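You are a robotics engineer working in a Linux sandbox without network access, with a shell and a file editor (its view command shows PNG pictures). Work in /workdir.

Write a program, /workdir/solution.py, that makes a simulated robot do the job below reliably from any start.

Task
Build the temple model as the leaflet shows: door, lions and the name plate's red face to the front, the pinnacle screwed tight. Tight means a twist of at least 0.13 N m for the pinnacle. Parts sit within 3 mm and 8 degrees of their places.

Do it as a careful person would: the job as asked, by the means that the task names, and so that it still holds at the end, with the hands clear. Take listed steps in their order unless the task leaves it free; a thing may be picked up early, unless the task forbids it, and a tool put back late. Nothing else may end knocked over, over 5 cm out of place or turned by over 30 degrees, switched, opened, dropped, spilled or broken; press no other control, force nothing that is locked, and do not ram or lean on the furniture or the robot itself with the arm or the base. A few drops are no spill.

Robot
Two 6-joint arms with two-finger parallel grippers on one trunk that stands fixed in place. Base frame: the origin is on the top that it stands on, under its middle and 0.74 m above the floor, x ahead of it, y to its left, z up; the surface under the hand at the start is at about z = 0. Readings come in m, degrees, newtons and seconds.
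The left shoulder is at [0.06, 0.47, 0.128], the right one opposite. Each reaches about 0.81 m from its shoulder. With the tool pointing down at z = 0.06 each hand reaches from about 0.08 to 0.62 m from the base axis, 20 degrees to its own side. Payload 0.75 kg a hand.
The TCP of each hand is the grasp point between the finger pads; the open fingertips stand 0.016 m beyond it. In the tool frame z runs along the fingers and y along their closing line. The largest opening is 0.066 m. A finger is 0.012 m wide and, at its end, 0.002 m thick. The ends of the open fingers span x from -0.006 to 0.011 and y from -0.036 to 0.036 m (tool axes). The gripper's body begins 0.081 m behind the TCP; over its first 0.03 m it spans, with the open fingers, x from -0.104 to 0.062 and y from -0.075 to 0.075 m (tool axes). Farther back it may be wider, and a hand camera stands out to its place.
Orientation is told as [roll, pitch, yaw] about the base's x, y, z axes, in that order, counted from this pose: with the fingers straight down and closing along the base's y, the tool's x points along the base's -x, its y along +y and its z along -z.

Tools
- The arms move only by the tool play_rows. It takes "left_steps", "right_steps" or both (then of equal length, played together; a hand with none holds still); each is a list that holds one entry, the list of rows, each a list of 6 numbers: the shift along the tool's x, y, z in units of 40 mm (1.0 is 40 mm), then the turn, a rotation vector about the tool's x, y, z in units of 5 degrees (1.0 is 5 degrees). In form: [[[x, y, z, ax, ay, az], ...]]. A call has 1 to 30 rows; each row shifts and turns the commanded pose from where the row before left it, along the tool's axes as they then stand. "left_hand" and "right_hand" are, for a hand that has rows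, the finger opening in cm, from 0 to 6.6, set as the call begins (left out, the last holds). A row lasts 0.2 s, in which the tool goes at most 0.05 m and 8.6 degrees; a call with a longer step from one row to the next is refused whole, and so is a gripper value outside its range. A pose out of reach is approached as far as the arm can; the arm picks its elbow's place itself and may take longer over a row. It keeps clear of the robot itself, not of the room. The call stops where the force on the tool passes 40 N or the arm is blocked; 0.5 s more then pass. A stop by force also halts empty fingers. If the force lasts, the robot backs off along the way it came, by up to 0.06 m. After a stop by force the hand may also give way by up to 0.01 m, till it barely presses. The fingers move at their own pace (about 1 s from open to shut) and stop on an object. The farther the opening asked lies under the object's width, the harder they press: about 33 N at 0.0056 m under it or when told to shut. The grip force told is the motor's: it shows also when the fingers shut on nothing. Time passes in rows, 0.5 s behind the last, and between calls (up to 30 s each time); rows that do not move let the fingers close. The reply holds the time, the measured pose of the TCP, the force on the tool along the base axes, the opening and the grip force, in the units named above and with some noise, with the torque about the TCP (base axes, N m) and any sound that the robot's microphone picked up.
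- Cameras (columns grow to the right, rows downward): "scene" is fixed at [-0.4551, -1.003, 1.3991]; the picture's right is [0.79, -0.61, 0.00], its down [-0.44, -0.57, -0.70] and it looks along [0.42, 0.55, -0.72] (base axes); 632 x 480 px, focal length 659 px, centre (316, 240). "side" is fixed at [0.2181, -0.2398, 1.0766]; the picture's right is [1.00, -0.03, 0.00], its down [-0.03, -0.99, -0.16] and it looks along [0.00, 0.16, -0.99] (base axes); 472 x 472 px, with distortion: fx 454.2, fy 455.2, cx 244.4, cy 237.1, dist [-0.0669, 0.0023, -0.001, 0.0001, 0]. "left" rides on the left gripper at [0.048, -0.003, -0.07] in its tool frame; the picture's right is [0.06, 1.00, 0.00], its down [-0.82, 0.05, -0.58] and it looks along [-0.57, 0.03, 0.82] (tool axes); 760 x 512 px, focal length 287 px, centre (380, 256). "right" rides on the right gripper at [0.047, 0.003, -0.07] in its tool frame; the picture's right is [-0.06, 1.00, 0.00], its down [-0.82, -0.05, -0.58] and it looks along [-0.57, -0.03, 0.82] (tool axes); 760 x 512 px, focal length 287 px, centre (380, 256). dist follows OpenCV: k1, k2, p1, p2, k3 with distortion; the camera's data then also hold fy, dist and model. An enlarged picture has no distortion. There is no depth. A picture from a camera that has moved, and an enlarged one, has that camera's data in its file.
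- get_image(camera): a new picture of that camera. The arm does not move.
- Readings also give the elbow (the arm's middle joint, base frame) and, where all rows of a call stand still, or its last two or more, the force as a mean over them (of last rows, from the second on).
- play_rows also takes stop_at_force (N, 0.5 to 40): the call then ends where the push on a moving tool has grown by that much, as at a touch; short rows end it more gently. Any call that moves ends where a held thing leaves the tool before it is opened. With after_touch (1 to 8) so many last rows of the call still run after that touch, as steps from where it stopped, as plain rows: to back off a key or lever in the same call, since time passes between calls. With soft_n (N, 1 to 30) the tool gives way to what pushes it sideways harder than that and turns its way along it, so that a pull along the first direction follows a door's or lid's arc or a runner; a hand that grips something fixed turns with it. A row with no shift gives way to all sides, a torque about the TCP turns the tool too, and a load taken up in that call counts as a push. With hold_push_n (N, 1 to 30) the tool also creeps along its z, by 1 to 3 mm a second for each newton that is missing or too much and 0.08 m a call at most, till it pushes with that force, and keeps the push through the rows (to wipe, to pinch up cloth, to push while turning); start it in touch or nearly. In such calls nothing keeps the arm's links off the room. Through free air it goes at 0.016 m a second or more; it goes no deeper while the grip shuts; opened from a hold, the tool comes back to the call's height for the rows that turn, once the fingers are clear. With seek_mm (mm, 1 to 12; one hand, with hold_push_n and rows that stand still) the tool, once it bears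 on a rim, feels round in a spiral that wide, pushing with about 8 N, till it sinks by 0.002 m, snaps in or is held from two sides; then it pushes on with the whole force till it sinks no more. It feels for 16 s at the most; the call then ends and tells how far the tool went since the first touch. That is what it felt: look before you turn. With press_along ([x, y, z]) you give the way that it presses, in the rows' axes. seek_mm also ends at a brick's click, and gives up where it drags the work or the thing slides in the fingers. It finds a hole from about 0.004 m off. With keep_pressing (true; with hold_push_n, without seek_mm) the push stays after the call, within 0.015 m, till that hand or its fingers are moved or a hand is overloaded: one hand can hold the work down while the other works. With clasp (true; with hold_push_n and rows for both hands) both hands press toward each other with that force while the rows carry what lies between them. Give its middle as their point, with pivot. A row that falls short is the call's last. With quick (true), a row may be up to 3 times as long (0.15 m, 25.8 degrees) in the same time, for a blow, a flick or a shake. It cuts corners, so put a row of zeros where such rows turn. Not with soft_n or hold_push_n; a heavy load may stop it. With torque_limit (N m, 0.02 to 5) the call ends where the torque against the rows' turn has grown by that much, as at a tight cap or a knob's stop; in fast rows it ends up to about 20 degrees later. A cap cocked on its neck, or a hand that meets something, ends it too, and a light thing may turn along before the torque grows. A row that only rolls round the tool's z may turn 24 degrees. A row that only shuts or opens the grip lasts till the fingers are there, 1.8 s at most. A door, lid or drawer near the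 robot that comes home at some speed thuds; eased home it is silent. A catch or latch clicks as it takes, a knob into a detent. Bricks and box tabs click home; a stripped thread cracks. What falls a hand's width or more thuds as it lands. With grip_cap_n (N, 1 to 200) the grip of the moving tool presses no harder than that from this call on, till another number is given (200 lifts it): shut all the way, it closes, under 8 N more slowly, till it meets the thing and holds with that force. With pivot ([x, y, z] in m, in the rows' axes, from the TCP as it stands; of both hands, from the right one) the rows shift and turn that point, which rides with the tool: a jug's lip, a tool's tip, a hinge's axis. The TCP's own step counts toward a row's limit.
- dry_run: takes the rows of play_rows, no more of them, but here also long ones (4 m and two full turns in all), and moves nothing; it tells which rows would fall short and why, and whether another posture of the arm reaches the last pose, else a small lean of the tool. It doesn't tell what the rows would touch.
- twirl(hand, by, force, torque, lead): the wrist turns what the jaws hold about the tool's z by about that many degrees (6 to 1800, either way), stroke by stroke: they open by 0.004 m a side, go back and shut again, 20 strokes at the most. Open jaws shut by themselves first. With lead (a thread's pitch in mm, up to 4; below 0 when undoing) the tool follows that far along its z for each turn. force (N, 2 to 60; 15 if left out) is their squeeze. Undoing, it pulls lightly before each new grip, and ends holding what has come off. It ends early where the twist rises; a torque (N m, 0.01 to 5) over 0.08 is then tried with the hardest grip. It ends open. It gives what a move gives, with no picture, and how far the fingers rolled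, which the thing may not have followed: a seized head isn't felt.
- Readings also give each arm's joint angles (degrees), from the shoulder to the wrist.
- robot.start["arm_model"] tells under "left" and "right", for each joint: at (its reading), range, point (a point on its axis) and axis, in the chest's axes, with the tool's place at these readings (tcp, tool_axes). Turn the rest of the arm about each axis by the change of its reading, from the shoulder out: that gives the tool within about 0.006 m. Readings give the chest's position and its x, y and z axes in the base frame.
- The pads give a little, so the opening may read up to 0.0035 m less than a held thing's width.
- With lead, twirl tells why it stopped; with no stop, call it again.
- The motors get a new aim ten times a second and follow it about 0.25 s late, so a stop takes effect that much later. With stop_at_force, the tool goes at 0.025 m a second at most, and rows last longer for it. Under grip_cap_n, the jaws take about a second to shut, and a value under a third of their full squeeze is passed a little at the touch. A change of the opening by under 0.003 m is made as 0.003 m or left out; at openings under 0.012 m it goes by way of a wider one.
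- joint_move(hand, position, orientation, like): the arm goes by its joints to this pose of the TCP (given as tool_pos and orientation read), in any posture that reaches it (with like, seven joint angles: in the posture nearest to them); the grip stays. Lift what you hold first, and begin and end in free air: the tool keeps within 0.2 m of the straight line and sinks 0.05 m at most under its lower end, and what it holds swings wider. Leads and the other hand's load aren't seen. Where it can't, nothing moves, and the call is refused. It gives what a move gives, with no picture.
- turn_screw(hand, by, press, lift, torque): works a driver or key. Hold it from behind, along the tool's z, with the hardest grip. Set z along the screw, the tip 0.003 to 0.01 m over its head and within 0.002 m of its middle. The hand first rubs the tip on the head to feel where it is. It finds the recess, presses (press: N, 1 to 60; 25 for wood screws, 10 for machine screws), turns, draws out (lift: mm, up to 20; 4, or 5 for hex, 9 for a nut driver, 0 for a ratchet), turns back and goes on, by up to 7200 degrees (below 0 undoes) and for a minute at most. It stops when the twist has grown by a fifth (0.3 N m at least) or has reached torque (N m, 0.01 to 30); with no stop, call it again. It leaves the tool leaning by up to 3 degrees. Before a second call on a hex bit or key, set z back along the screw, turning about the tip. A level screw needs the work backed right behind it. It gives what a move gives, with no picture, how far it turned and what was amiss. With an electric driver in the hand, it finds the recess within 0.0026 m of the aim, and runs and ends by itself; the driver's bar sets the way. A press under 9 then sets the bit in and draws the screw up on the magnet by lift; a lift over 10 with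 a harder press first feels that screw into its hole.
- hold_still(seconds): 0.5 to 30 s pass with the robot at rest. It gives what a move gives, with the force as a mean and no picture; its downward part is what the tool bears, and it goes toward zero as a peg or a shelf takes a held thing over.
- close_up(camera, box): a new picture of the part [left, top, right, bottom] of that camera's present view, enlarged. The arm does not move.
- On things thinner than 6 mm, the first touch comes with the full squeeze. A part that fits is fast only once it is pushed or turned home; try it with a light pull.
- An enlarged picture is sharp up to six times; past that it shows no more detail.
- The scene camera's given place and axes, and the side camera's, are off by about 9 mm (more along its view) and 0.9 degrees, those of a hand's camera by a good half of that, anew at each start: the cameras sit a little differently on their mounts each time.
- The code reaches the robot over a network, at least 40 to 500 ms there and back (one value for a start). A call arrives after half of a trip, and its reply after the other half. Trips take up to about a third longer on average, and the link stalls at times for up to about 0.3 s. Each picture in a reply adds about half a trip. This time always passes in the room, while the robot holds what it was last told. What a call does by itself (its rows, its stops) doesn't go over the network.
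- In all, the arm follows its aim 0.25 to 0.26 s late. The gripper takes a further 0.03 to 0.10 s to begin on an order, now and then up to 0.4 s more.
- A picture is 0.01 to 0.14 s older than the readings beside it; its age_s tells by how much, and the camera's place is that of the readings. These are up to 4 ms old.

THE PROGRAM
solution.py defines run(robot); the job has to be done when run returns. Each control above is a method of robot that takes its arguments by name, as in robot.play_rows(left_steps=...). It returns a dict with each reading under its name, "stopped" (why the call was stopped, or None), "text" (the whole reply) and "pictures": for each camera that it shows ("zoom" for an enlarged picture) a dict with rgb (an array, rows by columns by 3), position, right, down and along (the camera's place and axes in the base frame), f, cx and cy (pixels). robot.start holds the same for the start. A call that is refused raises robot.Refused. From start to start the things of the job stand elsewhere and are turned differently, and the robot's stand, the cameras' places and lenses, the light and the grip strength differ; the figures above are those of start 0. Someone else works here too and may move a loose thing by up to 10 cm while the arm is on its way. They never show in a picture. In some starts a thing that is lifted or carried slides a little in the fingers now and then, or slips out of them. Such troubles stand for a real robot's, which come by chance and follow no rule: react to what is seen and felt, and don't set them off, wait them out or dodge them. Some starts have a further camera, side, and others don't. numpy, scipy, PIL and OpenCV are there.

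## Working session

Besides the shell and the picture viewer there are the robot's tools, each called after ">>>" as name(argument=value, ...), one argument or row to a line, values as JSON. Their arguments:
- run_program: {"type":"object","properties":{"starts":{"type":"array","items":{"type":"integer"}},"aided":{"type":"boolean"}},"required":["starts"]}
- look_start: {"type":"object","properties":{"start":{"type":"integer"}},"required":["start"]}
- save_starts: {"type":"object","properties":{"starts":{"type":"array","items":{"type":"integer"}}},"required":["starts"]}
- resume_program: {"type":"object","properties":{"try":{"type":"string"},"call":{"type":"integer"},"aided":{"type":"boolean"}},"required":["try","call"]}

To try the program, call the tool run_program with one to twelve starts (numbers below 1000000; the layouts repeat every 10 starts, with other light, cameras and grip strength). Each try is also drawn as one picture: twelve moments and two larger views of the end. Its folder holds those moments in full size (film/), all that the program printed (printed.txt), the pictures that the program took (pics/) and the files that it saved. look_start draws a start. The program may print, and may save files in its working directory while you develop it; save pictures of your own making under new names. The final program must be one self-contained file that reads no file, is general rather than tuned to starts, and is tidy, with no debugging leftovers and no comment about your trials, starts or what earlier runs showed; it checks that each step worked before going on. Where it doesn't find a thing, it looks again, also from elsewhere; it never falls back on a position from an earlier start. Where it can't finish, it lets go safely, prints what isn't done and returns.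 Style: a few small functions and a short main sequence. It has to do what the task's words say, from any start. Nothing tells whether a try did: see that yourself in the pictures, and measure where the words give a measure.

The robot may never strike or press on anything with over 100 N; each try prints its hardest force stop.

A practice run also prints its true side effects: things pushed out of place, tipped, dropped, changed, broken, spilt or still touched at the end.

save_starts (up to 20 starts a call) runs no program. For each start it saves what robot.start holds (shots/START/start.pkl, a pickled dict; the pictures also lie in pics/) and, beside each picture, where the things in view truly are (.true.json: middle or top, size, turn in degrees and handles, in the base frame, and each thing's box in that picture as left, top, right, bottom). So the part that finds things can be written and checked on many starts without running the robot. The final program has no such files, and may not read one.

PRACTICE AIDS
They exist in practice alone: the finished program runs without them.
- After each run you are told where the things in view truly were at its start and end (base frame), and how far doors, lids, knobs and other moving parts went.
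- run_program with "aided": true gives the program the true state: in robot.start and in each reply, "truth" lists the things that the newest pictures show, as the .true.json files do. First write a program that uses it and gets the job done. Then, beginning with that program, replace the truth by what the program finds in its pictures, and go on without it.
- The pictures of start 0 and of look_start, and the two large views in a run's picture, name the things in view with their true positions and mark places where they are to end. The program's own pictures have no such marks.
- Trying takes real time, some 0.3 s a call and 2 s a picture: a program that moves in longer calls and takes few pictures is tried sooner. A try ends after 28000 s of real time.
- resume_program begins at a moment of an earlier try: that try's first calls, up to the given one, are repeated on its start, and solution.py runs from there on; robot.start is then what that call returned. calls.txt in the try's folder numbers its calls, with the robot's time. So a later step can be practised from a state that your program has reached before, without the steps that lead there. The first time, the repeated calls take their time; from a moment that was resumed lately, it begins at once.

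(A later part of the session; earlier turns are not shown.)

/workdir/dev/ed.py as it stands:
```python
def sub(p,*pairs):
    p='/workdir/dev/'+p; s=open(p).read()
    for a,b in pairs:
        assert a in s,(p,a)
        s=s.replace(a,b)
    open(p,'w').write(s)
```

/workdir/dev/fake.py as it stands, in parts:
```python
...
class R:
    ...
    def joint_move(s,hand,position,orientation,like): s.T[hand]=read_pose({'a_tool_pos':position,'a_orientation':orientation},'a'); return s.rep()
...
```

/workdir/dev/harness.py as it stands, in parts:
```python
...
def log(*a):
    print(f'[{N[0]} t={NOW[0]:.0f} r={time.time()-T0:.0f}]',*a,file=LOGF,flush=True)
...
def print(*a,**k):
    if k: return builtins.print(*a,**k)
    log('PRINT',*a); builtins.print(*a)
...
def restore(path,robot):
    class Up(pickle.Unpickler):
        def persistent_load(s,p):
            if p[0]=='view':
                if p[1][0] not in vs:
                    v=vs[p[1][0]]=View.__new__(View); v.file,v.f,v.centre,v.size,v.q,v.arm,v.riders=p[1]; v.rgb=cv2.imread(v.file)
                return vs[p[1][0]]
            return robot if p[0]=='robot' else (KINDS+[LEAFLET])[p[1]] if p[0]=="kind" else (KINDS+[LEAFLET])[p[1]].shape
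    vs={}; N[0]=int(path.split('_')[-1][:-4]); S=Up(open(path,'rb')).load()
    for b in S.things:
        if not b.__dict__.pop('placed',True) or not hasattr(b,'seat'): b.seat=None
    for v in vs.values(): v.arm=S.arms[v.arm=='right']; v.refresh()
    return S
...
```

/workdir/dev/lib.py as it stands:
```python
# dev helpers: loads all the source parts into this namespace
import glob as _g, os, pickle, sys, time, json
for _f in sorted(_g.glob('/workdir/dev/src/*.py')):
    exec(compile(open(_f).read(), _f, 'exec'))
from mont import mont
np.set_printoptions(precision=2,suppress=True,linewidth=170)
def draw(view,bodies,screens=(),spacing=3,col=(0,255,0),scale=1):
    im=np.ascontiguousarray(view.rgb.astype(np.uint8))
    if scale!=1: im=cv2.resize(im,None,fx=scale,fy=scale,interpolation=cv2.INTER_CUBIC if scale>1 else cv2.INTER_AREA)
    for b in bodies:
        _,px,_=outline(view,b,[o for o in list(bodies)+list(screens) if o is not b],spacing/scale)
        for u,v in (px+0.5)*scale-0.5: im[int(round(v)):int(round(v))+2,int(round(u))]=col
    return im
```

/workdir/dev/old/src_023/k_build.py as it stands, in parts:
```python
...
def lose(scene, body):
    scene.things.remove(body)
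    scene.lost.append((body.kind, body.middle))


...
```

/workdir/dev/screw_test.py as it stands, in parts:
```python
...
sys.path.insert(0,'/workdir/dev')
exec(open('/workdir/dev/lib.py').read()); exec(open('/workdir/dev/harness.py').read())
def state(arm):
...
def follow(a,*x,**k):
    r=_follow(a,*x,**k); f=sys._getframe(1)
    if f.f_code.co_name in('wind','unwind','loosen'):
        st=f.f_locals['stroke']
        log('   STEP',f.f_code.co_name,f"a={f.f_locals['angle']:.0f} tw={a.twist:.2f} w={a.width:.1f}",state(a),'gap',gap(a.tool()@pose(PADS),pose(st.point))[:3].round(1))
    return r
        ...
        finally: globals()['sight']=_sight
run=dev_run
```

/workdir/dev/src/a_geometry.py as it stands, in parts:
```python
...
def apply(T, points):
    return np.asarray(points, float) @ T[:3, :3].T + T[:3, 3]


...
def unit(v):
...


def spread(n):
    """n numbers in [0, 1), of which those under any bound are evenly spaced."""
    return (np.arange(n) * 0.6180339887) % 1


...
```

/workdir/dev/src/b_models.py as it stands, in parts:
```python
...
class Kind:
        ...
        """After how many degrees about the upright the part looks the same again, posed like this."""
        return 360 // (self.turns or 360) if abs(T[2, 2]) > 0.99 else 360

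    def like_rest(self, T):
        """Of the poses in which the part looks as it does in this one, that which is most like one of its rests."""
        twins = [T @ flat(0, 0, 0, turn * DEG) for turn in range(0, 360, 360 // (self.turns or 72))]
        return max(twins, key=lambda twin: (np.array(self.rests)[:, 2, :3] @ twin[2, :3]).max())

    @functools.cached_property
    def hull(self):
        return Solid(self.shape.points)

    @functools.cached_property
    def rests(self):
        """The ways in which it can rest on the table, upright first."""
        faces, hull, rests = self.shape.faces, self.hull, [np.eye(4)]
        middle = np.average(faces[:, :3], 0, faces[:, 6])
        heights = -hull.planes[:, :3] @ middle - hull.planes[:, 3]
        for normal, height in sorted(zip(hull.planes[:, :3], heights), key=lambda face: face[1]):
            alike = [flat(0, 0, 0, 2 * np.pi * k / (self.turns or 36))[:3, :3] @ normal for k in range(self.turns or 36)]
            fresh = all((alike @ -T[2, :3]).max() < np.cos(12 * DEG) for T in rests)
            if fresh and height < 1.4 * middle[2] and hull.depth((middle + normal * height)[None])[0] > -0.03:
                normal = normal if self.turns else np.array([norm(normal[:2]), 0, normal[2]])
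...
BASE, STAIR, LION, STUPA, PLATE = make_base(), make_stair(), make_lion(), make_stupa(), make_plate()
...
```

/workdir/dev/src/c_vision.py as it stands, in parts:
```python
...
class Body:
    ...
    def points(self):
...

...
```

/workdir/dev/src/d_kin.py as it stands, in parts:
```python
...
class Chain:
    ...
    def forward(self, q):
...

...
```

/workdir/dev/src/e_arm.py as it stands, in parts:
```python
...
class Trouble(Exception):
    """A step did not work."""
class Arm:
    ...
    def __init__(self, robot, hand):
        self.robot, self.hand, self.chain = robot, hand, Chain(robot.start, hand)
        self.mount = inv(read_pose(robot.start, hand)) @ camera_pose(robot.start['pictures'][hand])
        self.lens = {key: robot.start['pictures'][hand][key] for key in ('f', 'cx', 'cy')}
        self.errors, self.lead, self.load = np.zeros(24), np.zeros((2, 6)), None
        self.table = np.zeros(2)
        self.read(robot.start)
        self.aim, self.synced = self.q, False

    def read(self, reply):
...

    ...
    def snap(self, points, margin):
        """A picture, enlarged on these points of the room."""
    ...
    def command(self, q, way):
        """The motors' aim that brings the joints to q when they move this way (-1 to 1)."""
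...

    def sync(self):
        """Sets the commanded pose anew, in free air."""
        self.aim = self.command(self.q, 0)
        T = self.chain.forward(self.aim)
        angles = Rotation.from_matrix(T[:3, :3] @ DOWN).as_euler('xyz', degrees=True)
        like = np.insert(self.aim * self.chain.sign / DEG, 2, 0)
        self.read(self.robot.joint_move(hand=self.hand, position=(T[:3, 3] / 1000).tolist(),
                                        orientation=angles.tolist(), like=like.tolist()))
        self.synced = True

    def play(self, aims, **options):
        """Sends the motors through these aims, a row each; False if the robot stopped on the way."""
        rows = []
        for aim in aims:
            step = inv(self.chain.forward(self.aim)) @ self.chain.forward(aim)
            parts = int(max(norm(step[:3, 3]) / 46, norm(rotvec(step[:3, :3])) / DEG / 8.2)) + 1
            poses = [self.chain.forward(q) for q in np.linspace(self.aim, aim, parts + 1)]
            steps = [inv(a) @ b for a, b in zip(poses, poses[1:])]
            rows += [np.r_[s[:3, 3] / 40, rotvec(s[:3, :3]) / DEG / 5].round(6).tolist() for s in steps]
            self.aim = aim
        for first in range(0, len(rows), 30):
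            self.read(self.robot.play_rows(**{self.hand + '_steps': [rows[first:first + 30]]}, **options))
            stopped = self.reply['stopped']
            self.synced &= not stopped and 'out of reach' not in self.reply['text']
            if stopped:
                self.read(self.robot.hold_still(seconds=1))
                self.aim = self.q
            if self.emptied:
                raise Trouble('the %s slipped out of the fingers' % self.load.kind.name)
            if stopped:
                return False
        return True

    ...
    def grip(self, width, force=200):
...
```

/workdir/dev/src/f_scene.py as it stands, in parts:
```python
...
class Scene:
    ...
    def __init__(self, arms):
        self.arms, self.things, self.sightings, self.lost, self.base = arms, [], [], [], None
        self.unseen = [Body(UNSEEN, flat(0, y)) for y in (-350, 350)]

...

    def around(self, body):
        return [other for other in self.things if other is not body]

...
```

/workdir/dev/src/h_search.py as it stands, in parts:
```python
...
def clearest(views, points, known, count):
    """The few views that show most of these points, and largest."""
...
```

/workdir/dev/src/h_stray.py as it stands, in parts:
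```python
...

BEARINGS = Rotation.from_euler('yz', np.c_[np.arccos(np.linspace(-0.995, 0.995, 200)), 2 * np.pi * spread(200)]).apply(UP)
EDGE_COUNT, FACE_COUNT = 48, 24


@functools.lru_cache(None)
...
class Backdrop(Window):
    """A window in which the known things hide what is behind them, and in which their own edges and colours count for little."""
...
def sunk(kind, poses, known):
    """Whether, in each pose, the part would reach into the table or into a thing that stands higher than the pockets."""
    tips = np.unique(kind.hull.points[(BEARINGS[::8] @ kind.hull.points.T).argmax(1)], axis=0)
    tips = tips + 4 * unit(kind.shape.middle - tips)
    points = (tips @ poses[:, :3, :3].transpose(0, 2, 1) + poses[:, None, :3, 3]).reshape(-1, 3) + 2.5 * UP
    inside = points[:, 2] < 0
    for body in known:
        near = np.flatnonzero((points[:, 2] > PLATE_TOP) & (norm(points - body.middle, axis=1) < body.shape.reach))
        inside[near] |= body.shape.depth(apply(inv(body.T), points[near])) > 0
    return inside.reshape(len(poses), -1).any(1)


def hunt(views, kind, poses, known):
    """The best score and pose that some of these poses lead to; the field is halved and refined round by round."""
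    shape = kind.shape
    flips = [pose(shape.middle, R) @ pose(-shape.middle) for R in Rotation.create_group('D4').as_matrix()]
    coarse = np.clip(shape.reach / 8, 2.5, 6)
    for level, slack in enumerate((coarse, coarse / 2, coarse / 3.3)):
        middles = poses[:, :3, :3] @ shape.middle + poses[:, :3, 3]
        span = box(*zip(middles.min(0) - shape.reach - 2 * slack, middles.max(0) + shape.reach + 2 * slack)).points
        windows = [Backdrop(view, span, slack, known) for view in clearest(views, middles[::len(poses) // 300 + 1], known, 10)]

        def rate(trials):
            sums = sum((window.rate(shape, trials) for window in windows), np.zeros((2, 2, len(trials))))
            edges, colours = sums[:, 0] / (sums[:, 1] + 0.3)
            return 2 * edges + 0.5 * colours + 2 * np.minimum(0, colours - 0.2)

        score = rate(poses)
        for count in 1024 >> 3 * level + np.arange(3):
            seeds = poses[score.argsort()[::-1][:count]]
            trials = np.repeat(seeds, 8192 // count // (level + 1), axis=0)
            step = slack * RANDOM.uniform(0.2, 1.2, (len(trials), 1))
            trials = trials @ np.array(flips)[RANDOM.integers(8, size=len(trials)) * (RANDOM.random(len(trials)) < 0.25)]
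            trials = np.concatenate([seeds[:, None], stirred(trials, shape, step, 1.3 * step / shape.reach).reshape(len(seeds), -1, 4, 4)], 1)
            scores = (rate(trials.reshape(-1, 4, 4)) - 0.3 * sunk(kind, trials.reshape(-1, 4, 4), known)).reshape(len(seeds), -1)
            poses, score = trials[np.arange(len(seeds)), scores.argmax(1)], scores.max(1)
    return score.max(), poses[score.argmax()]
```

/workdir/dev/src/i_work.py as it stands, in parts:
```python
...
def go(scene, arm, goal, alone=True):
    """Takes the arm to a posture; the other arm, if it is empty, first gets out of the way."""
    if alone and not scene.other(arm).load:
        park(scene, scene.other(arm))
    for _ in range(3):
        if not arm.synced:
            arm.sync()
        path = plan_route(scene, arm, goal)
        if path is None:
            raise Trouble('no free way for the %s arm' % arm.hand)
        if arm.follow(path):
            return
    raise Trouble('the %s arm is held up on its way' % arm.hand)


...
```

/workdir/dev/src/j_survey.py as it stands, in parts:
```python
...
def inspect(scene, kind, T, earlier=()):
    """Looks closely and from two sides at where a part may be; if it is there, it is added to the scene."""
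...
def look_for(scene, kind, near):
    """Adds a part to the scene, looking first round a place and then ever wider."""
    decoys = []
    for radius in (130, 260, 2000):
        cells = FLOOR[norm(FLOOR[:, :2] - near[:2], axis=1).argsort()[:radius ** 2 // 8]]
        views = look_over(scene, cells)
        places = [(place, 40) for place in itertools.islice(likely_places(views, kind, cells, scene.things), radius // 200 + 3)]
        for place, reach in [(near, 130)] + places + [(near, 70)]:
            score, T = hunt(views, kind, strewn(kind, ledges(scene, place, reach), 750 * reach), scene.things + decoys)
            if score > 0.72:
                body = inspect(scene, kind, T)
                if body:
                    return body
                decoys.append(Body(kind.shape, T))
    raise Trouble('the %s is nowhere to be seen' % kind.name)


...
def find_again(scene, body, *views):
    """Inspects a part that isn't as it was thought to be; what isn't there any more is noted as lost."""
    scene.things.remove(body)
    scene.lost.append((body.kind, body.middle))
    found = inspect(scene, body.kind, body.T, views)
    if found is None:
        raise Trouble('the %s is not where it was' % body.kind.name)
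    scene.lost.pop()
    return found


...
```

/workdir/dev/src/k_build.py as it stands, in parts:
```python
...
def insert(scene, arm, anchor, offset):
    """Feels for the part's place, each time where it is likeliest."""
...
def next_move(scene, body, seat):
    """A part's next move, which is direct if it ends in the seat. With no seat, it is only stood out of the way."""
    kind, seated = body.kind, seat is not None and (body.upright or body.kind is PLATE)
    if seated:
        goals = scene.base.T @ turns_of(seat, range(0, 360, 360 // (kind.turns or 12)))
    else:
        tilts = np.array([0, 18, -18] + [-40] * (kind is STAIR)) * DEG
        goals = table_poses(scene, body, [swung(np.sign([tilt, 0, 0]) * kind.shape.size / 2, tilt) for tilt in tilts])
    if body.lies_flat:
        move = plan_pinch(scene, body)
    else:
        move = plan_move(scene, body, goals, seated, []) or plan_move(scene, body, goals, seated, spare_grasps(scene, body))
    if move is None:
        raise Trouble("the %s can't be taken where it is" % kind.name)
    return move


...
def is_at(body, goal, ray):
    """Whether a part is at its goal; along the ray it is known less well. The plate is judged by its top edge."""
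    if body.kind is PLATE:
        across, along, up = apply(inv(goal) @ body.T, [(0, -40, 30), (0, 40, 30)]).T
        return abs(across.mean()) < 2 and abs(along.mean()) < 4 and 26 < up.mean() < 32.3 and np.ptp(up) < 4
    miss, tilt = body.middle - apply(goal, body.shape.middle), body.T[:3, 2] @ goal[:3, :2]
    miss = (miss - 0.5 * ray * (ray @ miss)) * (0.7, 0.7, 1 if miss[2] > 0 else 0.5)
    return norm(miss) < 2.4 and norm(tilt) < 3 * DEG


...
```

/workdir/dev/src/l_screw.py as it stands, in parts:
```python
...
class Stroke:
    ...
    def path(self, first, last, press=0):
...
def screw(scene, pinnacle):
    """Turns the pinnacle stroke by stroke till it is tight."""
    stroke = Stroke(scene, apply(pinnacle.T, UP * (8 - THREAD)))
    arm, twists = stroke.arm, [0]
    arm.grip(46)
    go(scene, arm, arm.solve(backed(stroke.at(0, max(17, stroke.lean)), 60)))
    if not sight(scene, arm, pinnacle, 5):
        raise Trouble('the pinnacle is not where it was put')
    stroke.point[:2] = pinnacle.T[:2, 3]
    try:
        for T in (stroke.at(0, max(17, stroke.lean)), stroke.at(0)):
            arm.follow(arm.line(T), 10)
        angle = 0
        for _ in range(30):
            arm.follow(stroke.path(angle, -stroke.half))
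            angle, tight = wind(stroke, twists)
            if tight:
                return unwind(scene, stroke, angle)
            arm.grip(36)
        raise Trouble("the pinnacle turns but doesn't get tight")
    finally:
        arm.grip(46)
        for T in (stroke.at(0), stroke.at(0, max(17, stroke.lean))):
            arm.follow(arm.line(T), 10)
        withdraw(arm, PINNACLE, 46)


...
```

```bash
cd /workdir/dev; export OMP_NUM_THREADS=1 OPENBLAS_NUM_THREADS=1; grep -l REFUSED ../runs/*/log.txt | wc -l; grep -h REFUSED ../runs/*/log.txt | cut -c1-200 | tail -3; grep -n synced src/*.py harness.py
python - <<'E'
from ed import sub
sub('src/e_arm.py',("        self.aim, self.synced = self.q, False\n","        self.aim = self.q\n"),
('''        """Sets the commanded pose anew, in free air."""
        self.aim = self.command(self.q, 0)
        T = self.chain.forward(self.aim)
        angles = Rotation.from_matrix(T[:3, :3] @ DOWN).as_euler('xyz', degrees=True)
        like = np.insert(self.aim * self.chain.sign / DEG, 2, 0)
        self.read(self.robot.joint_move(hand=self.hand, position=(T[:3, 3] / 1000).tolist(),
                                        orientation=angles.tolist(), like=like.tolist()))
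        self.synced = True
''','''        """Sets the commanded pose anew, in free air; rows only shift it, so that their errors add up."""
        aim = self.command(self.q, 0)
        T = self.chain.forward(aim)
        angles = Rotation.from_matrix(T[:3, :3] @ DOWN).as_euler('xyz', degrees=True)
        like = np.insert(aim * self.chain.sign / DEG, 2, 0)
        with contextlib.suppress(self.robot.Refused):
            self.read(self.robot.joint_move(hand=self.hand, position=(T[:3, 3] / 1000).tolist(),
                                            orientation=angles.tolist(), like=like.tolist()))
            self.aim = aim
'''),
("            self.synced &= not stopped and 'out of reach' not in self.reply['text']\n",""))
sub('src/i_work.py',('''        if not arm.synced:
            arm.sync()
''','''        arm.sync()
'''))
sub('src/l_screw.py',('''        angle = 0
        for _ in range(30):
            arm.follow(stroke.path(angle, -stroke.half))
''','''        for _ in range(30):
            arm.sync()
            arm.follow(stroke.path(0, -stroke.half))
'''),('''            arm.grip(36)
''','''            arm.grip(36)
            arm.follow(stroke.path(angle, 0))
'''))
sub('src/h_stray.py',('''        windows = [Backdrop(view, span, slack, known) for view in clearest(views, middles[::len(poses) // 300 + 1], known, 10)]
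''','''        tips = np.vstack([apply(T, kind.tips) for T in poses[::len(poses) // 30 + 1]])
        windows = [Backdrop(view, span, slack, known) for view in clearest(views, tips, known, 10)]
'''),
('''    tips = np.unique(kind.hull.points[(BEARINGS[::8] @ kind.hull.points.T).argmax(1)], axis=0)
    tips = tips + 4 * unit(kind.shape.middle - tips)
''','''    tips = kind.tips + 4 * unit(kind.shape.middle - kind.tips)
'''),
('''BEARINGS = Rotation.from_euler('yz', np.c_[np.arccos(np.linspace(-0.995, 0.995, 200)), 2 * np.pi * spread(200)]).apply(UP)
''',''))
sub('src/b_models.py',('''4.4

''','''4.4
BEARINGS = Rotation.from_euler('yz', np.c_[np.arccos(np.linspace(-0.995, 0.995, 200)), 2 * np.pi * spread(200)]).apply(UP)

'''),('''    @functools.cached_property
    def rests(self):''','''    @functools.cached_property
    def tips(self):
        """A few of its outermost points."""
        return np.unique(self.hull.points[(BEARINGS[::8] @ self.hull.points.T).argmax(1)], axis=0)

    @functools.cached_property
    def rests(self):'''))
sub('src/f_scene.py',('self.arms, self.things, self.sightings, self.lost, self.base = arms, [], [], [], None',
 'self.arms, self.base = arms, None\n        self.things, self.sightings, self.lost, self.decoys = [], [], [], []'),
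('''    def around(self, body):''','''    def lose(self, body):
        self.things.remove(body)
        self.lost.append((body.kind, body.middle))

    def around(self, body):'''))
sub('src/j_survey.py',('''    decoys = []
''','''    decoys, scene.decoys = scene.decoys, []
'''),('''    scene.things.remove(body)
    scene.lost.append((body.kind, body.middle))
''','''    scene.lose(body)
'''))
sub('src/k_build.py',('''        raise Trouble("the %s can't be taken where it is" % kind.name)
''','''        scene.lose(body)
        scene.decoys.append(body)
        raise Trouble("the %s can't be taken where it seems to be" % kind.name)
'''),('norm(tilt) < 3 * DEG','norm(tilt) < max(3 * DEG, 1.7 / body.shape.reach)'))
sub('harness.py',("    for v in vs.values(): v.arm","    S.__dict__.setdefault('decoys',[])\n    for v in vs.values(): v.arm"))
sub('screw_test.py',("a={f.f_locals['angle']:.0f}","a={dict(f.f_locals).get('angle',0):.0f}"),
('run=dev_run','''_check=check_seat
def check_seat(scene,arm,body,seat):
    r=_check(scene,arm,body,seat)
    if r and body in scene.things and body.kind is not PLATE and not hasattr(body,'tested'):
        body.tested=1; view=arm.snap(body.points,12); scene.things.remove(body)
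        f=inspect(scene,body.kind,body.T,[view])
        if f: scene.things.remove(f)
        log('FORCED',body.kind.name,f and is_at(f,body.T,0*UP),f and (f.middle-body.middle).round(1),f and (f.T[:3,2]@body.T[:3,:2]/DEG).round(1))
        scene.things.append(body)
    return r
run=dev_run'''))
E
grep -n "def Kind\|class Kind" -B4 src/b_models.py | head; cp screw_test.py ../solution.py; python -c "
import os; os.chdir('/tmp/w'); exec(open('/workdir/solution.py').read()); print([len(k.tips) for k in KINDS])"; grep "STEP wind" ../runs/033_start120/log.txt | grep -B6 -A3 "tilt=[45]" | cut -c1-150 | head -40
```

```text
0
src/e_arm.py:32:        self.aim, self.synced = self.q, False
src/e_arm.py:116:        self.synced = True
src/e_arm.py:131:            self.synced &= not stopped and 'out of reach' not in self.reply['text']
src/i_work.py:13:        if not arm.synced:
7-PLATE_TOP, TERRACE_TOP, TOWER_X, POCKET_DEPTH, SLOT_DEPTH, THREAD = 17.2, 53.0, 36.7, 6.0, 8.2, 4.4
8-BEARINGS = Rotation.from_euler('yz', np.c_[np.arccos(np.linspace(-0.995, 0.995, 200)), 2 * np.pi * spread(200)]).apply(UP)
9-
10-
11:class Kind:
[7, 7, 12, 11, 7, 7, 8, 7, 8, 12, 7, 25, 25, 7, 5]
[619 t=1033 r=1102]    STEP wind a=-16 tw=0.04 w=22.7 rel=240 top=-8 tilt=3 at=[310. -55. 252.] gap [-2.2  0.3  1.2]
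[620 t=1034 r=1105]    STEP wind a=-2 tw=0.01 w=22.7 rel=254 top=-8 tilt=3 at=[310. -53. 251.] gap [-1.5  1.4  0.3]
[621 t=1036 r=1108]    STEP wind a=12 tw=0.06 w=22.7 rel=267 top=-8 tilt=3 at=[309. -53. 251.] gap [-1.5  1.4  0.4]
[622 t=1037 r=1111]    STEP wind a=26 tw=0.01 w=22.7 rel=281 top=-8 tilt=3 at=[309. -52. 251.] gap [-1.5  1.   0.1]
[623 t=1039 r=1115]    STEP wind a=40 tw=0.04 w=22.7 rel=295 top=-8 tilt=3 at=[308. -52. 251.] gap [-1.7  0.5  0.5]
[624 t=1041 r=1118]    STEP wind a=54 tw=0.04 w=22.7 rel=309 top=-8 tilt=3 at=[309. -50. 251.] gap [-1.5  1.3  0.2]
[625 t=1042 r=1121]    STEP wind a=68 tw=0.05 w=22.7 rel=322 top=-8 tilt=4 at=[308. -50. 251.] gap [-2.1  1.   0.5]
[632 t=1055 r=1132]    STEP wind a=-72 tw=0.03 w=22.5 rel=336 top=-7 tilt=1 at=[314. -54. 250.] gap [-1.3  0.6  0.2]
[633 t=1057 r=1136]    STEP wind a=-58 tw=0.04 w=22.5 rel=350 top=-7 tilt=2 at=[313. -54. 250.] gap [-1.4  0.4  0.5]
[634 t=1058 r=1139]    STEP wind a=-44 tw=0.03 w=22.5 rel=3 top=-8 tilt=2 at=[312. -54. 250.] gap [-1.4  0.6  0.6]
--
[685 t=1144 r=1277]    STEP wind a=-46 tw=-0.01 w=22.8 rel=82 top=-8 tilt=2 at=[312. -55. 249.] gap [-1.7  0.7  0.8]
[686 t=1146 r=1281]    STEP wind a=-32 tw=0.04 w=22.8 rel=96 top=-8 tilt=2 at=[311. -55. 249.] gap [-1.9  0.7  0.8]
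[687 t=1148 r=1284]    STEP wind a=-18 tw=0.00 w=22.8 rel=110 top=-8 tilt=2 at=[310. -55. 249.] gap [-2.2  0.9  1.1]
[688 t=1149 r=1287]    STEP wind a=-4 tw=0.05 w=22.8 rel=124 top=-8 tilt=3 at=[309. -54. 250.] gap [-2.3  0.8  1.3]
[689 t=1151 r=1290]    STEP wind a=10 tw=0.07 w=22.8 rel=137 top=-9 tilt=3 at=[310. -53. 249.] gap [-1.   1.3  1. ]
[690 t=1152 r=1293]    STEP wind a=24 tw=0.07 w=22.8 rel=150 top=-9 tilt=3 at=[308. -53. 250.] gap [-1.6  1.   1.2]
[691 t=1154 r=1297]    STEP wind a=36 tw=0.07 w=22.8 rel=164 top=-8 tilt=4 at=[307. -52. 250.] gap [-2.4  1.   1.2]
[692 t=1156 r=1300]    STEP wind a=49 tw=0.04 w=22.8 rel=177 top=-8 tilt=4 at=[307. -51. 250.] gap [-2.5  1.5  1.7]
[693 t=1157 r=1303]    STEP wind a=62 tw=0.03 w=22.8 rel=191 top=-8 tilt=4 at=[308. -50. 249.] gap [-1.8  1.2  1.1]
[700 t=1170 r=1314]    STEP wind a=-72 tw=0.00 w=22.2 rel=204 top=-8 tilt=2 at=[313. -54. 249.] gap [-2.   1.2 -0.1]
[701 t=1172 r=1318]    STEP wind a=-58 tw=0.04 w=22.2 rel=219 top=-8 tilt=2 at=[313. -54. 249.] gap [-1.8  1.6 -0.2]
[702 t=1173 r=1321]    STEP wind a=-44 tw=0.01 w=22.1 rel=232 top=-9 tilt=3 at=[312. -55. 250.] gap [-1.9  0.5  1.2]
[703 t=1175 r=1325]    STEP wind a=-30 tw=0.04 w=22.1 rel=246 top=-9 tilt=3 at=[310. -55. 251.] gap [-2.5  0.9  1.9]
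[704 t=1176 r=1329]    STEP wind a=-16 tw=0.02 w=21.9 rel=262 top=-8 tilt=3 at=[310. -53. 251.] gap [-2.   2.3  1.9]
[705 t=1178 r=1334]    STEP wind a=-2 tw=0.09 w=21.8 rel=276 top=-9 tilt=4 at=[309. -54. 249.] gap [-1.9  1.7  0.2]
[706 t=1180 r=1338]    STEP wind a=12 tw=0.05 w=21.8 rel=285 top=-11 tilt=4 at=[308. -53. 251.] gap [-2.7  1.6  2. ]
[707 t=1181 r=1342]    STEP wind a=23 tw=0.20 w=21.7 rel=295 top=-14 tilt=4 at=[309. -51. 251.] gap [-1.3  2.6  1.6]
[708 t=1183 r=1345]    STEP wind a=37 tw=0.22 w=21.7 rel=298 top=-15 tilt=5 at=[307. -53. 251.] gap [-3.1  0.8  1.3]
[709 t=1184 r=1348]    STEP wind a=42 tw=0.27 w=21.7 rel=301 top=-16 tilt=4 at=[309. -51. 250.] gap [-0.9  2.4  0.9]
[710 t=1185 r=1351]    STEP wind a=47 tw=0.35 w=21.8 rel=306 top=-16 tilt=4 at=[308. -52. 250.] gap [-1.4  1.   0.9]
```

```bash
cd /workdir; ls; ls runs | tail -5; cat solution.py | head -120; wc -l dev/src/*.py
```

```text
dev
pics
runs
shots
solution.py
start0
033_start129
033_start135
033_start137
033_start139
034_start137
import sys
sys.path.insert(0,'/workdir/dev')
exec(open('/workdir/dev/lib.py').read()); exec(open('/workdir/dev/harness.py').read())
def state(arm):
    t={t['name']:t for t in arm.robot.truth}
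    if 'pinnacle' not in t or 'top storey' not in t: return 'no truth '+str(list(t))[:80]
    p,s=t['pinnacle'],t['top storey']
    return f"rel={(s['yaw']-p['yaw'])%360:.0f} top={(s['yaw']+45)%90-45:.0f} tilt={s['tilt']} at={np.array(p['centre'])*1000}"
_follow=Arm.follow
def follow(a,*x,**k):
    r=_follow(a,*x,**k); f=sys._getframe(1)
    if f.f_code.co_name in('wind','unwind','loosen'):
        st=f.f_locals['stroke']
        log('   STEP',f.f_code.co_name,f"a={dict(f.f_locals).get('angle',0):.0f} tw={a.twist:.2f} w={a.width:.1f}",state(a),'gap',gap(a.tool()@pose(PADS),pose(st.point))[:3].round(1))
    return r
Arm.follow=follow
def loosen(scene,pinnacle,turn):
    stroke=Stroke(scene,apply(pinnacle.T,UP*8)); arm=stroke.arm
    arm.grip(46); go(scene,arm,arm.solve(backed(stroke.at(0,17),60)))
    sight(scene,arm,pinnacle,5); stroke.point[:2]=pinnacle.T[:2,3]
    for T in (stroke.at(0,17),stroke.at(0)): arm.follow(arm.line(T),10)
    arm.follow(stroke.path(0,stroke.half)); angle=stroke.half
    arm.settle(stroke.at(angle),PADS,CENTRED); arm.grip(0)
    while angle>stroke.half-turn:
        arm.follow(stroke.path(angle,angle-12,1),free=False); angle-=12
    arm.grip(46)
    for T in (stroke.at(0),stroke.at(0,17)): arm.follow(arm.line(T),10)
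    withdraw(arm,PINNACLE,46)
    scene.move(pinnacle,lifted(pinnacle.T,THREAD),SEATED)
_tight=screw_tight
def screw_tight(scene):
    _tight(scene); checkpoint(scene,'tight')
    pinnacle=next(b for b in scene.things if b.kind is PINNACLE)
    for turn in (70,90,60):
        log('AGAIN'); loosen(scene,pinnacle,turn)
        _sight=globals()['sight']
        def s2(scene,arm,body,*a):
            if body is not pinnacle: return _sight(scene,arm,body,*a)
            scene.move(body,lifted(body.T,-THREAD),SEATED); r=_sight(scene,arm,body,*a); scene.move(body,lifted(body.T,THREAD),SEATED); return r
        globals()['sight']=s2
        try: _tight(scene)
        finally: globals()['sight']=_sight
_check=check_seat
def check_seat(scene,arm,body,seat):
    r=_check(scene,arm,body,seat)
    if r and body in scene.things and body.kind is not PLATE and not hasattr(body,'tested'):
        body.tested=1; view=arm.snap(body.points,12); scene.things.remove(body)
        f=inspect(scene,body.kind,body.T,[view])
        if f: scene.things.remove(f)
        log('FORCED',body.kind.name,f and is_at(f,body.T,0*UP),f and (f.middle-body.middle).round(1),f and (f.T[:3,2]@body.T[:3,:2]/DEG).round(1))
        scene.things.append(body)
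    return r
run=dev_run
   181 dev/src/a_geometry.py
   164 dev/src/b_models.py
   174 dev/src/c_vision.py
    79 dev/src/d_kin.py
   196 dev/src/e_arm.py
   140 dev/src/f_scene.py
   207 dev/src/g_plan.py
   139 dev/src/h_search.py
   120 dev/src/h_stray.py
    80 dev/src/i_work.py
   275 dev/src/j_survey.py
   395 dev/src/k_build.py
   100 dev/src/l_screw.py
    25 dev/src/m_main.py
  2275 total
```

```bash
cd /workdir/dev; cat src/l_screw.py src/m_main.py; cat harness.py; cat lg.sh; cat summ.py
```

```text
# ---------------------------------------------------------------- screwing the pinnacle on

TIGHT = 0.21
CENTRED = inv(np.diag([0.8, 0.8, 1.2, 1.5 * DEG, 1.5 * DEG, 4 * DEG]))


class Stroke:
    """Tool poses that turn about the pinnacle's upright axis; near the end of the arm's reach the tool leans."""

    def __init__(self, scene, point):
        self.point = point
        arms = sorted(scene.arms, key=lambda arm: norm(point - arm.chain.shoulder))
        for (self.lean, self.half), self.arm in itertools.product([(0, 72), (4, 60), (8, 60), (13, 48), (20, 48), (30, 36)], arms):
            if self.arm.chain.strain(self.path(-self.half, self.half)).max() < 0.8:
                return
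        raise Trouble('the pinnacle is out of reach')

    def at(self, angle, lean=None):
        x, y, _ = self.point - self.arm.chain.shoulder
        R = rot(UP * (np.arctan2(y, x) - angle * DEG)) @ DOWN @ rot([0, -(lean or self.lean) * DEG, 0])
        return pose(self.point - R @ PADS, R)

    def path(self, first, last, press=0):
        angles = np.linspace(first, last, int(abs(last - first) / 8) + 2)[1:]
        return self.arm.solve(np.array([lifted(self.at(angle), -press) for angle in angles]))


def wind(stroke, twists):
    """Grips and turns step by step, noting the twist; returns the angle reached and whether the pinnacle is tight."""
    arm, angle = stroke.arm, -stroke.half
    arm.settle(stroke.at(angle), PADS, CENTRED)
    arm.grip(0)
    while angle < stroke.half and 19.5 < arm.width < 23.6:
        step = np.clip(20 - 100 * twists[-1], 5, 14)
        if not arm.follow(stroke.path(angle, angle + step, 1), free=False):
            raise Trouble('the turning was stopped')
        angle += step
        twists.append(arm.twist)
        if min(twists[-2:]) - np.clip(np.median(twists), 0, 0.06) > TIGHT:
            return angle, True
    if angle < stroke.half:
        raise Trouble("the fingers don't hold the pinnacle")
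    return angle, False


def unwind(scene, stroke, angle):
    """Turns the storeys back through their play till the top roof stands square."""
    arm, roof = stroke.arm, next(body for body in scene.things if body.kind is SMALL_ROOF)
    for wanted in (3, 3, 0):
        seen = measure(scene, arm.snap(roof.points, 8), roof, 4, 21)
        skew = gap(seen.T, scene.base.T @ roof.seat)[5] / DEG - wanted if seen else 0
        if abs(skew) > 1:
            arm.follow(stroke.path(angle, angle + skew), free=False)
            angle += skew


def screw(scene, pinnacle):
    """Turns the pinnacle stroke by stroke till it is tight."""
    stroke = Stroke(scene, apply(pinnacle.T, UP * (8 - THREAD)))
    arm, twists = stroke.arm, [0]
    arm.grip(46)
    go(scene, arm, arm.solve(backed(stroke.at(0, max(17, stroke.lean)), 60)))
    if not sight(scene, arm, pinnacle, 5):
        raise Trouble('the pinnacle is not where it was put')
    stroke.point[:2] = pinnacle.T[:2, 3]
    try:
        for T in (stroke.at(0, max(17, stroke.lean)), stroke.at(0)):
            arm.follow(arm.line(T), 10)
        for _ in range(30):
            arm.sync()
            arm.follow(stroke.path(0, -stroke.half))
            angle, tight = wind(stroke, twists)
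            if tight:
                return unwind(scene, stroke, angle)
            arm.grip(36)
            arm.follow(stroke.path(angle, 0))
        raise Trouble("the pinnacle turns but doesn't get tight")
    finally:
        arm.grip(46)
        for T in (stroke.at(0), stroke.at(0, max(17, stroke.lean))):
            arm.follow(arm.line(T), 10)
        withdraw(arm, PINNACLE, 46)


def screw_tight(scene):
    """Screws the pinnacle on and looks whether it has come down onto the ring."""
    pinnacle = next(body for body in scene.things if body.kind is PINNACLE)
    for _ in range(6):
        try:
            screw(scene, pinnacle)
            break
        except Trouble as trouble:
            print(trouble)
    else:
        raise Trouble('the pinnacle is not tight')
    scene.move(pinnacle, lifted(pinnacle.T, -THREAD), SEATED)
    if not check_seat(scene, min(scene.arms, key=lambda arm: norm(arm.tool()[:3, 3] - pinnacle.middle)), pinnacle, pinnacle.seat):
        raise Trouble("the pinnacle is tight but doesn't sit on the ring")


# ---------------------------------------------------------------- the job

def clear_hands(scene):
    """Stands down whatever is still held and takes both hands away."""
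    for arm in scene.arms:
        try:
            empty_hand(scene, arm)
            park(scene, arm)
        except (Trouble, arm.robot.Refused) as trouble:
            print(trouble)


def run(robot):
    scene = Scene([Arm(robot, hand) for hand in ('left', 'right')])
    try:
        survey(scene)
        assemble(scene)
        screw_tight(scene)
        print('The temple is built.')
    except (Trouble, robot.Refused) as trouble:
        left = ['putting in the ' + kind.name for kind, _ in steps_left(scene)] + ['screwing the pinnacle tight']
        print('Stopped: %s. Not done: %s.' % (trouble, ', '.join(left)))
    clear_hands(scene)
# dev harness: logging, overlays, checkpoints.  exec'd after lib
import builtins
LOGF=open('log.txt','w'); N=[0]; T0=time.time(); NOW=[0]; PIC=[0]; U6=np.array([1,1,1,DEG,DEG,DEG])
def log(*a):
    print(f'[{N[0]} t={NOW[0]:.0f} r={time.time()-T0:.0f}]',*a,file=LOGF,flush=True)
class Counted:
    def __init__(s,r): s._r=r; s.start=r.start; s.Refused=r.Refused; s.truth={}
    def __getattr__(s,n):
        if n.startswith('_'): raise AttributeError(n)
        def call(**k):
            N[0]+=1
            try: r=getattr(s._r,n)(**k)
            except s.Refused as e: log('REFUSED',n,e); raise
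            NOW[0]=r.get('t',NOW[0])
            if r.get('stopped'): log('STOPPED',n,r['stopped'])
            if 'truth' in r: s.truth=r['truth']
            t=r.get('text','')
            for line in t.split('\n'):
                if any(w in line.lower() for w in('sound','heard','thud','click','crack')): log('TEXT',line)
            if n=='twirl' or k.get('seek_mm'): log('TEXT',t)
            return r
        return call
def wrap(owner,name,after):
    f=getattr(owner,name) if isinstance(owner,type) else owner[name]
    def g(*a,**k):
        n=N[0]; r=f(*a,**k); after(r,N[0]-n,*a,**k); return r
    setattr(owner,name,g) if isinstance(owner,type) else owner.__setitem__(name,g)
SAVE=[True]; KINDS=[BASE,STAIR,LION,STUPA,PLATE,*TOWER,BLOCK,LEAFLET]
def kname(body): return next((k.name for k in KINDS if k.shape is body.shape),'tips').replace(' ','_')
LAST={}
_refit=refit
def refit(views,body,screens,cov,*a):
    T=body.T; m=_refit(views,body,screens,cov,*a); view=views[0]
    if sys._getframe(1).f_code.co_name=='inspect': LAST.update(m=m,T=body.T)
    elif SAVE[0]:
        PIC[0]+=1; name=kname(body); who=sys._getframe(1).f_code.co_name
        log(f'  fit {PIC[0]} {who} {name} {view.arm.hand} m={m:.2f}'+(f" s={LAST.pop('s'):.2f}" if 's' in LAST else ''),gap(body.T,T)/U6)
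        cv2.imwrite(f'fit_{PIC[0]:03d}_{name}.jpg',draw(view,[body],screens,5)[...,::-1],[1,88])
    return m
wrap(globals(),'search',lambda r,n,*a,**k:LAST.update(s=r[0]))
wrap(globals(),'measure',lambda r,n,s,v,b,*a:log('  measure',kname(b),None if r is None else gap(r.T,b.T)/U6))
wrap(globals(),'find',lambda r,n,s,v,k,*a:log(' find',k.name,round(r[0],2),None if r[1] is None else (r[1][:3,3].round(),round(yaw_of(r[1])/DEG),round(np.arccos(min(1,r[1][2,2]))/DEG))))
wrap(globals(),'front_evidence',lambda r,n,s,b,t:log(' front',b.kind.name,r))
wrap(globals(),'calibrate',lambda r,n,s,a:log('CAL',a.hand,a.errors[:6]/DEG,a.errors[12:18]/U6,s.base.T[:3,3],yaw_of(s.base.T)/DEG))
def lean(T): return round(np.arccos(np.clip(-T[2,2],-1,1))/DEG)
wrap(globals(),'next_move',lambda r,n,s,b,*a:log('PLAN',b.kind.name,b.T[:3,3].round(),r.arm.hand,'lean',lean(b.T@r.grasp),r.goal is not None and (lean(r.goal@r.grasp),r.goal[:3,3].round()),'rock',round(rotvec(r.rock[:3,:3])[1]/DEG),apply(r.grasp,PADS).round(),r.direct))
wrap(globals(),'plan_hand_over',lambda r,n,s,g,seat:log('PLAN OVER',r[0][:3,3].round(),'giver',lean(r[0]@inv(g.load.T)),g.solve(r[0]@inv(g.load.T))/DEG,'taker',lean(r[0]@r[1].grasp),r[1].arm.solve(r[0]@r[1].grasp)/DEG,lean(seat@r[1].grasp),apply(r[1].grasp,PADS).round()))
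wrap(globals(),'review',lambda r,n,s:log('REVIEWED',n))
wrap(globals(),'insert',lambda r,n,s,a,an,o:log(' down',gap(held_pose(a),an.T@o)/U6,a.reply[a.hand+'_wrist_force']))
wrap(globals(),'check_seat',lambda r,n,s,a,b,g:log('SEAT',b.kind.name,r,tru(*[k for k in NAMES if NAMES[k] is b.kind],robot=a.robot)))
wrap(globals(),'is_at',lambda r,n,b,g,ray:log('  is_at',r,b.middle-apply(g,b.shape.middle),b.T[:3,2]@g[:3,:2]/DEG,apply(inv(g)@b.T,(0,0,30)) if b.kind is PLATE else ''))
wrap(Scene,'move',lambda r,n,s,b,T,c:sys._getframe(2).f_code.co_name=='sight' and log('  MOVED',b.kind.name,T[:3,3],yaw_of(T)/DEG))
wrap(Arm,'settle',lambda r,n,a,T,p,tol:(n or not r) and log('  settle',r,n,gap(T@pose(p),a.tool()@pose(p))/U6))
wrap(Arm,'grip',lambda r,n,a,w,*x,**k:log('  grip',round(w,1),'->',a.width,a.reply[a.hand+'_grasp_force']))
wrap(globals(),'rub',lambda r,n,a,*p:log(' rub',gap(held_pose(a),p[-1])/U6,a.width))
wrap(globals(),'enter',lambda r,n,a,*x,**k:log(' enter',r,'F',a.reply[a.hand+'_wrist_force']))
wrap(globals(),'go',lambda r,n,s,a,q,*x,**k:log('  go',a.hand,n,a.tool()[:3,3].round()))
wrap(globals(),'wind',lambda r,n,s,t:log(' wind',r,s.lean,np.array(t[-n:]),gap(s.arm.tool()@pose(PADS),pose(s.point))[:3],tru('pinnacle','small roof',robot=s.arm.robot)))
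def tru(*names,robot): return [(t['name'][:5],t['centre'],t['yaw'],t['tilt']) for t in robot.truth if t['name'] in names]
def print(*a,**k):
    if k: return builtins.print(*a,**k)
    log('PRINT',*a); builtins.print(*a)
class Pk(pickle.Pickler):
    def persistent_id(s,o):
        if isinstance(o,Counted): return ('robot',0)
        if isinstance(o,View) and not hasattr(o,'saving'):
            if not hasattr(o,'file'):
                o.file=os.path.abspath(f'view_{id(o)}.png'); cv2.imwrite(o.file,o.rgb)
            return ('view',(o.file,o.f,o.centre,o.size,o.q,o.arm.hand,o.riders))
        for i,k in enumerate(KINDS):
            if o is k: return ('kind',i)
            if o is k.shape: return ('shape',i)
    def reducer_override(s,o):
        if isinstance(o,type) and globals().get(o.__name__) is o and o.__module__ in(__name__,'builtins','lib'): return (eval,('__import__("builtins").DEVNS["%s"]'%o.__name__,))
        return NotImplemented
import builtins; builtins.DEVNS=globals()
def checkpoint(obj,tag=''):
    with open(f'ck_{N[0]}.pkl','wb') as f: Pk(f).dump(obj)
    log('CHECKPOINT',N[0],tag)
def restore(path,robot):
    class Up(pickle.Unpickler):
        def persistent_load(s,p):
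            if p[0]=='view':
                if p[1][0] not in vs:
                    v=vs[p[1][0]]=View.__new__(View); v.file,v.f,v.centre,v.size,v.q,v.arm,v.riders=p[1]; v.rgb=cv2.imread(v.file)
                return vs[p[1][0]]
            return robot if p[0]=='robot' else (KINDS+[LEAFLET])[p[1]] if p[0]=="kind" else (KINDS+[LEAFLET])[p[1]].shape
    vs={}; N[0]=int(path.split('_')[-1][:-4]); S=Up(open(path,'rb')).load()
    for b in S.things:
        if not b.__dict__.pop('placed',True) or not hasattr(b,'seat'): b.seat=None
    S.__dict__.setdefault('decoys',[])
    for v in vs.values(): v.arm=S.arms[v.arm=='right']; v.refresh()
    return S
NAMES={'temple base':BASE,'stair':STAIR,'guardian lion':LION,'little stupa':STUPA,'name plate':PLATE,'slotted block':BLOCK,'leaflet':LEAFLET,**{k.name:k for k in TOWER}}
def truthT(t):
    k=NAMES[t['name']]
    return flat(t['centre'][0]*1000,t['centre'][1]*1000,5*(k is PLATE),(t['yaw']+90)*DEG)
def _lost(r,n,scene,kind,near):
    log('LOOKED_FOR',kind.name,near.round(),'found',r.T[:3,3].round(),round(yaw_of(r.T)/DEG),round(np.arccos(min(1,r.T[2,2]))/DEG),'truth',tru(*[k for k in NAMES if NAMES[k] is kind],robot=scene.arms[0].robot))
wrap(globals(),'look_for',_lost)
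def desc(kind,T): return apply(T,kind.shape.middle).round(1),round(yaw_of(T)/DEG),round(np.arccos(np.clip(T[2,2],-1,1))/DEG)
def _hunted(r,n,views,kind,poses,known):
    who=sys._getframe(2).f_code.co_name; LAST['hunt']=views,r[1],known
    log('  hunt',who,kind.name,len(views),f'{r[0]:.2f}',*desc(kind,r[1]))
wrap(globals(),'hunt',_hunted)
def _insp(r,n,scene,kind,T,*a):
    views,H,known=LAST['hunt']; H=LAST.pop('T',H); PIC[0]+=1
    log(' INSPECT',PIC[0],kind.name,bool(r),f"m={LAST.pop('m',0):.2f}",*desc(kind,H),'truth',tru(*[k for k in NAMES if NAMES[k] is kind],robot=scene.arms[0].robot))
    for i,v in enumerate(views): cv2.imwrite(f'fit_{PIC[0]:03d}_insp{i}.jpg',draw(v,[Body(kind.shape,H)],[b for b in known if b is not r],5)[...,::-1],[1,88])
wrap(globals(),'inspect',_insp)
_lal=look_at_load
def look_at_load(arm,cov):
    T=held_pose(arm); _lal(arm,cov); d=gap(held_pose(arm),T)/U6
    log('  LOAD' if np.abs(d).max()<2 else '  SLID',arm.load.kind.name,d)
PLAYS=[]; _play=Arm.play
def _p(a,aims,**k):
    q0,aim0=a.q,a.aim; r=_play(a,aims,**k); f=sys._getframe(1)
    rec=dict(n=N[0],hand=a.hand,who=f.f_code.co_name,free=f.f_locals.get('free'),q0=q0,aim0=aim0,aims=np.array(aims),q=a.q,ok=r,load=a.load and a.load.kind.name,lev=a.chain.levers(a.q))
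    with open('plays.pkl','ab') as o: pickle.dump(rec,o)
    extra=[l for l in a.reply['text'].split('\n') if not l.startswith(('t:','left_','right_','chest','truth'))]
    if extra and extra!=LAST.get('extra') and 'all' not in extra[0][:40]: log('EXTRA',str(extra)[:300])
    LAST['extra']=extra
    return r
Arm.play=_p
_lal2=look_at_load
def look_at_load(arm,cov):
    T=arm.load.T; _snap=arm.snap; got=[]
    arm.snap=lambda *a:got.append(_snap(*a)) or got[0]
    try: _lal2(arm,cov)
    finally: del arm.snap
    v=got[0]; cv2.imwrite(f'load_{N[0]}.jpg',v.rgb,[1,97])
    with open('loads.pkl','ab') as o: pickle.dump(dict(n=N[0],kind=arm.load.kind.name,f=v.f,centre=v.centre,cam=v.T,tool=arm.tool(v.q),width=arm.width,before=T,after=arm.load.T,cov=cov,table=arm.table,truth=[t for t in arm.robot.truth if NAMES.get(t['name']) is arm.load.kind]),o)
_advance=advance
def advance(scene):
    n=len(steps_left(scene)); name=steps_left(scene)[0][0].name
    _advance(scene)
    if len(steps_left(scene))<n: checkpoint(scene,f'step {len(STEPS)-n} {name}')
_recover=recover
def recover(scene):
    _recover(scene); checkpoint(scene,'recovered')
def dev_run(robot,path=None,before=None):
    robot=Counted(robot)
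    try:
        if path: scene=restore(path,robot)
        else:
            scene=Scene([Arm(robot,h) for h in('left','right')])
            survey(scene); checkpoint(scene,'survey')
        if before: before(scene)
        assemble(scene); screw_tight(scene); log('DONE')
    except Exception:
        import traceback; log(traceback.format_exc()); checkpoint(scene,'failed')
    clear_hands(scene)
#!/bin/bash
# lg.sh RUN [pattern] : short log after the survey
for d in /workdir/runs/$1*; do echo "== $d"; (grep -q 'CHECKPOINT.*survey' $d/log.txt && sed -n '/CHECKPOINT.*survey/,$p' $d/log.txt || cat $d/log.txt) | grep -E "${2:-.}" | sed 's/ t=[0-9]* r=[0-9]*//; s/array//g; s/np.float64//g; s/  */ /g; s/name plate/plate/' | cut -c1-${3:-170}; done
import sys,glob,re
# one-line-per-start summary of the logs of a run
for d in sorted(glob.glob(f'/workdir/runs/{sys.argv[1]}*')):
    L=open(d+'/log.txt').read().split('\n'); out=[]; ent=0; sf=0
    for l in L:
        if ' enter ' in l: ent+=1
        if 'settle False' in l: sf+=1
        m=re.search(r'CHECKPOINT (\d+) step \d+ (.*)',l)
        if m:
            if ent!=1: out.append(f'{m[2]}x{ent}')
            ent=0
        if 'PRINT' in l or 'STOPPED' in l or 'REFUSED' in l or 'Error' in l or 'Trouble' in l or ('TEXT' in l and 'ound' in l): out.append(re.sub(r' t=\d+ r=\d+|PRINT ','',l)[:110])
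        if 'SEAT' in l and 'False' in l: out.append(re.sub(r' t=\d+ r=\d+','',l))
    last=[l for l in L if l.startswith('[')][-1]
    print(d.split('/')[-1],'DONE' if any('DONE' in l for l in L) else 'NOT DONE',last.split(']')[0]+']',f'settlefail {sf}','|','; '.join(out))
```

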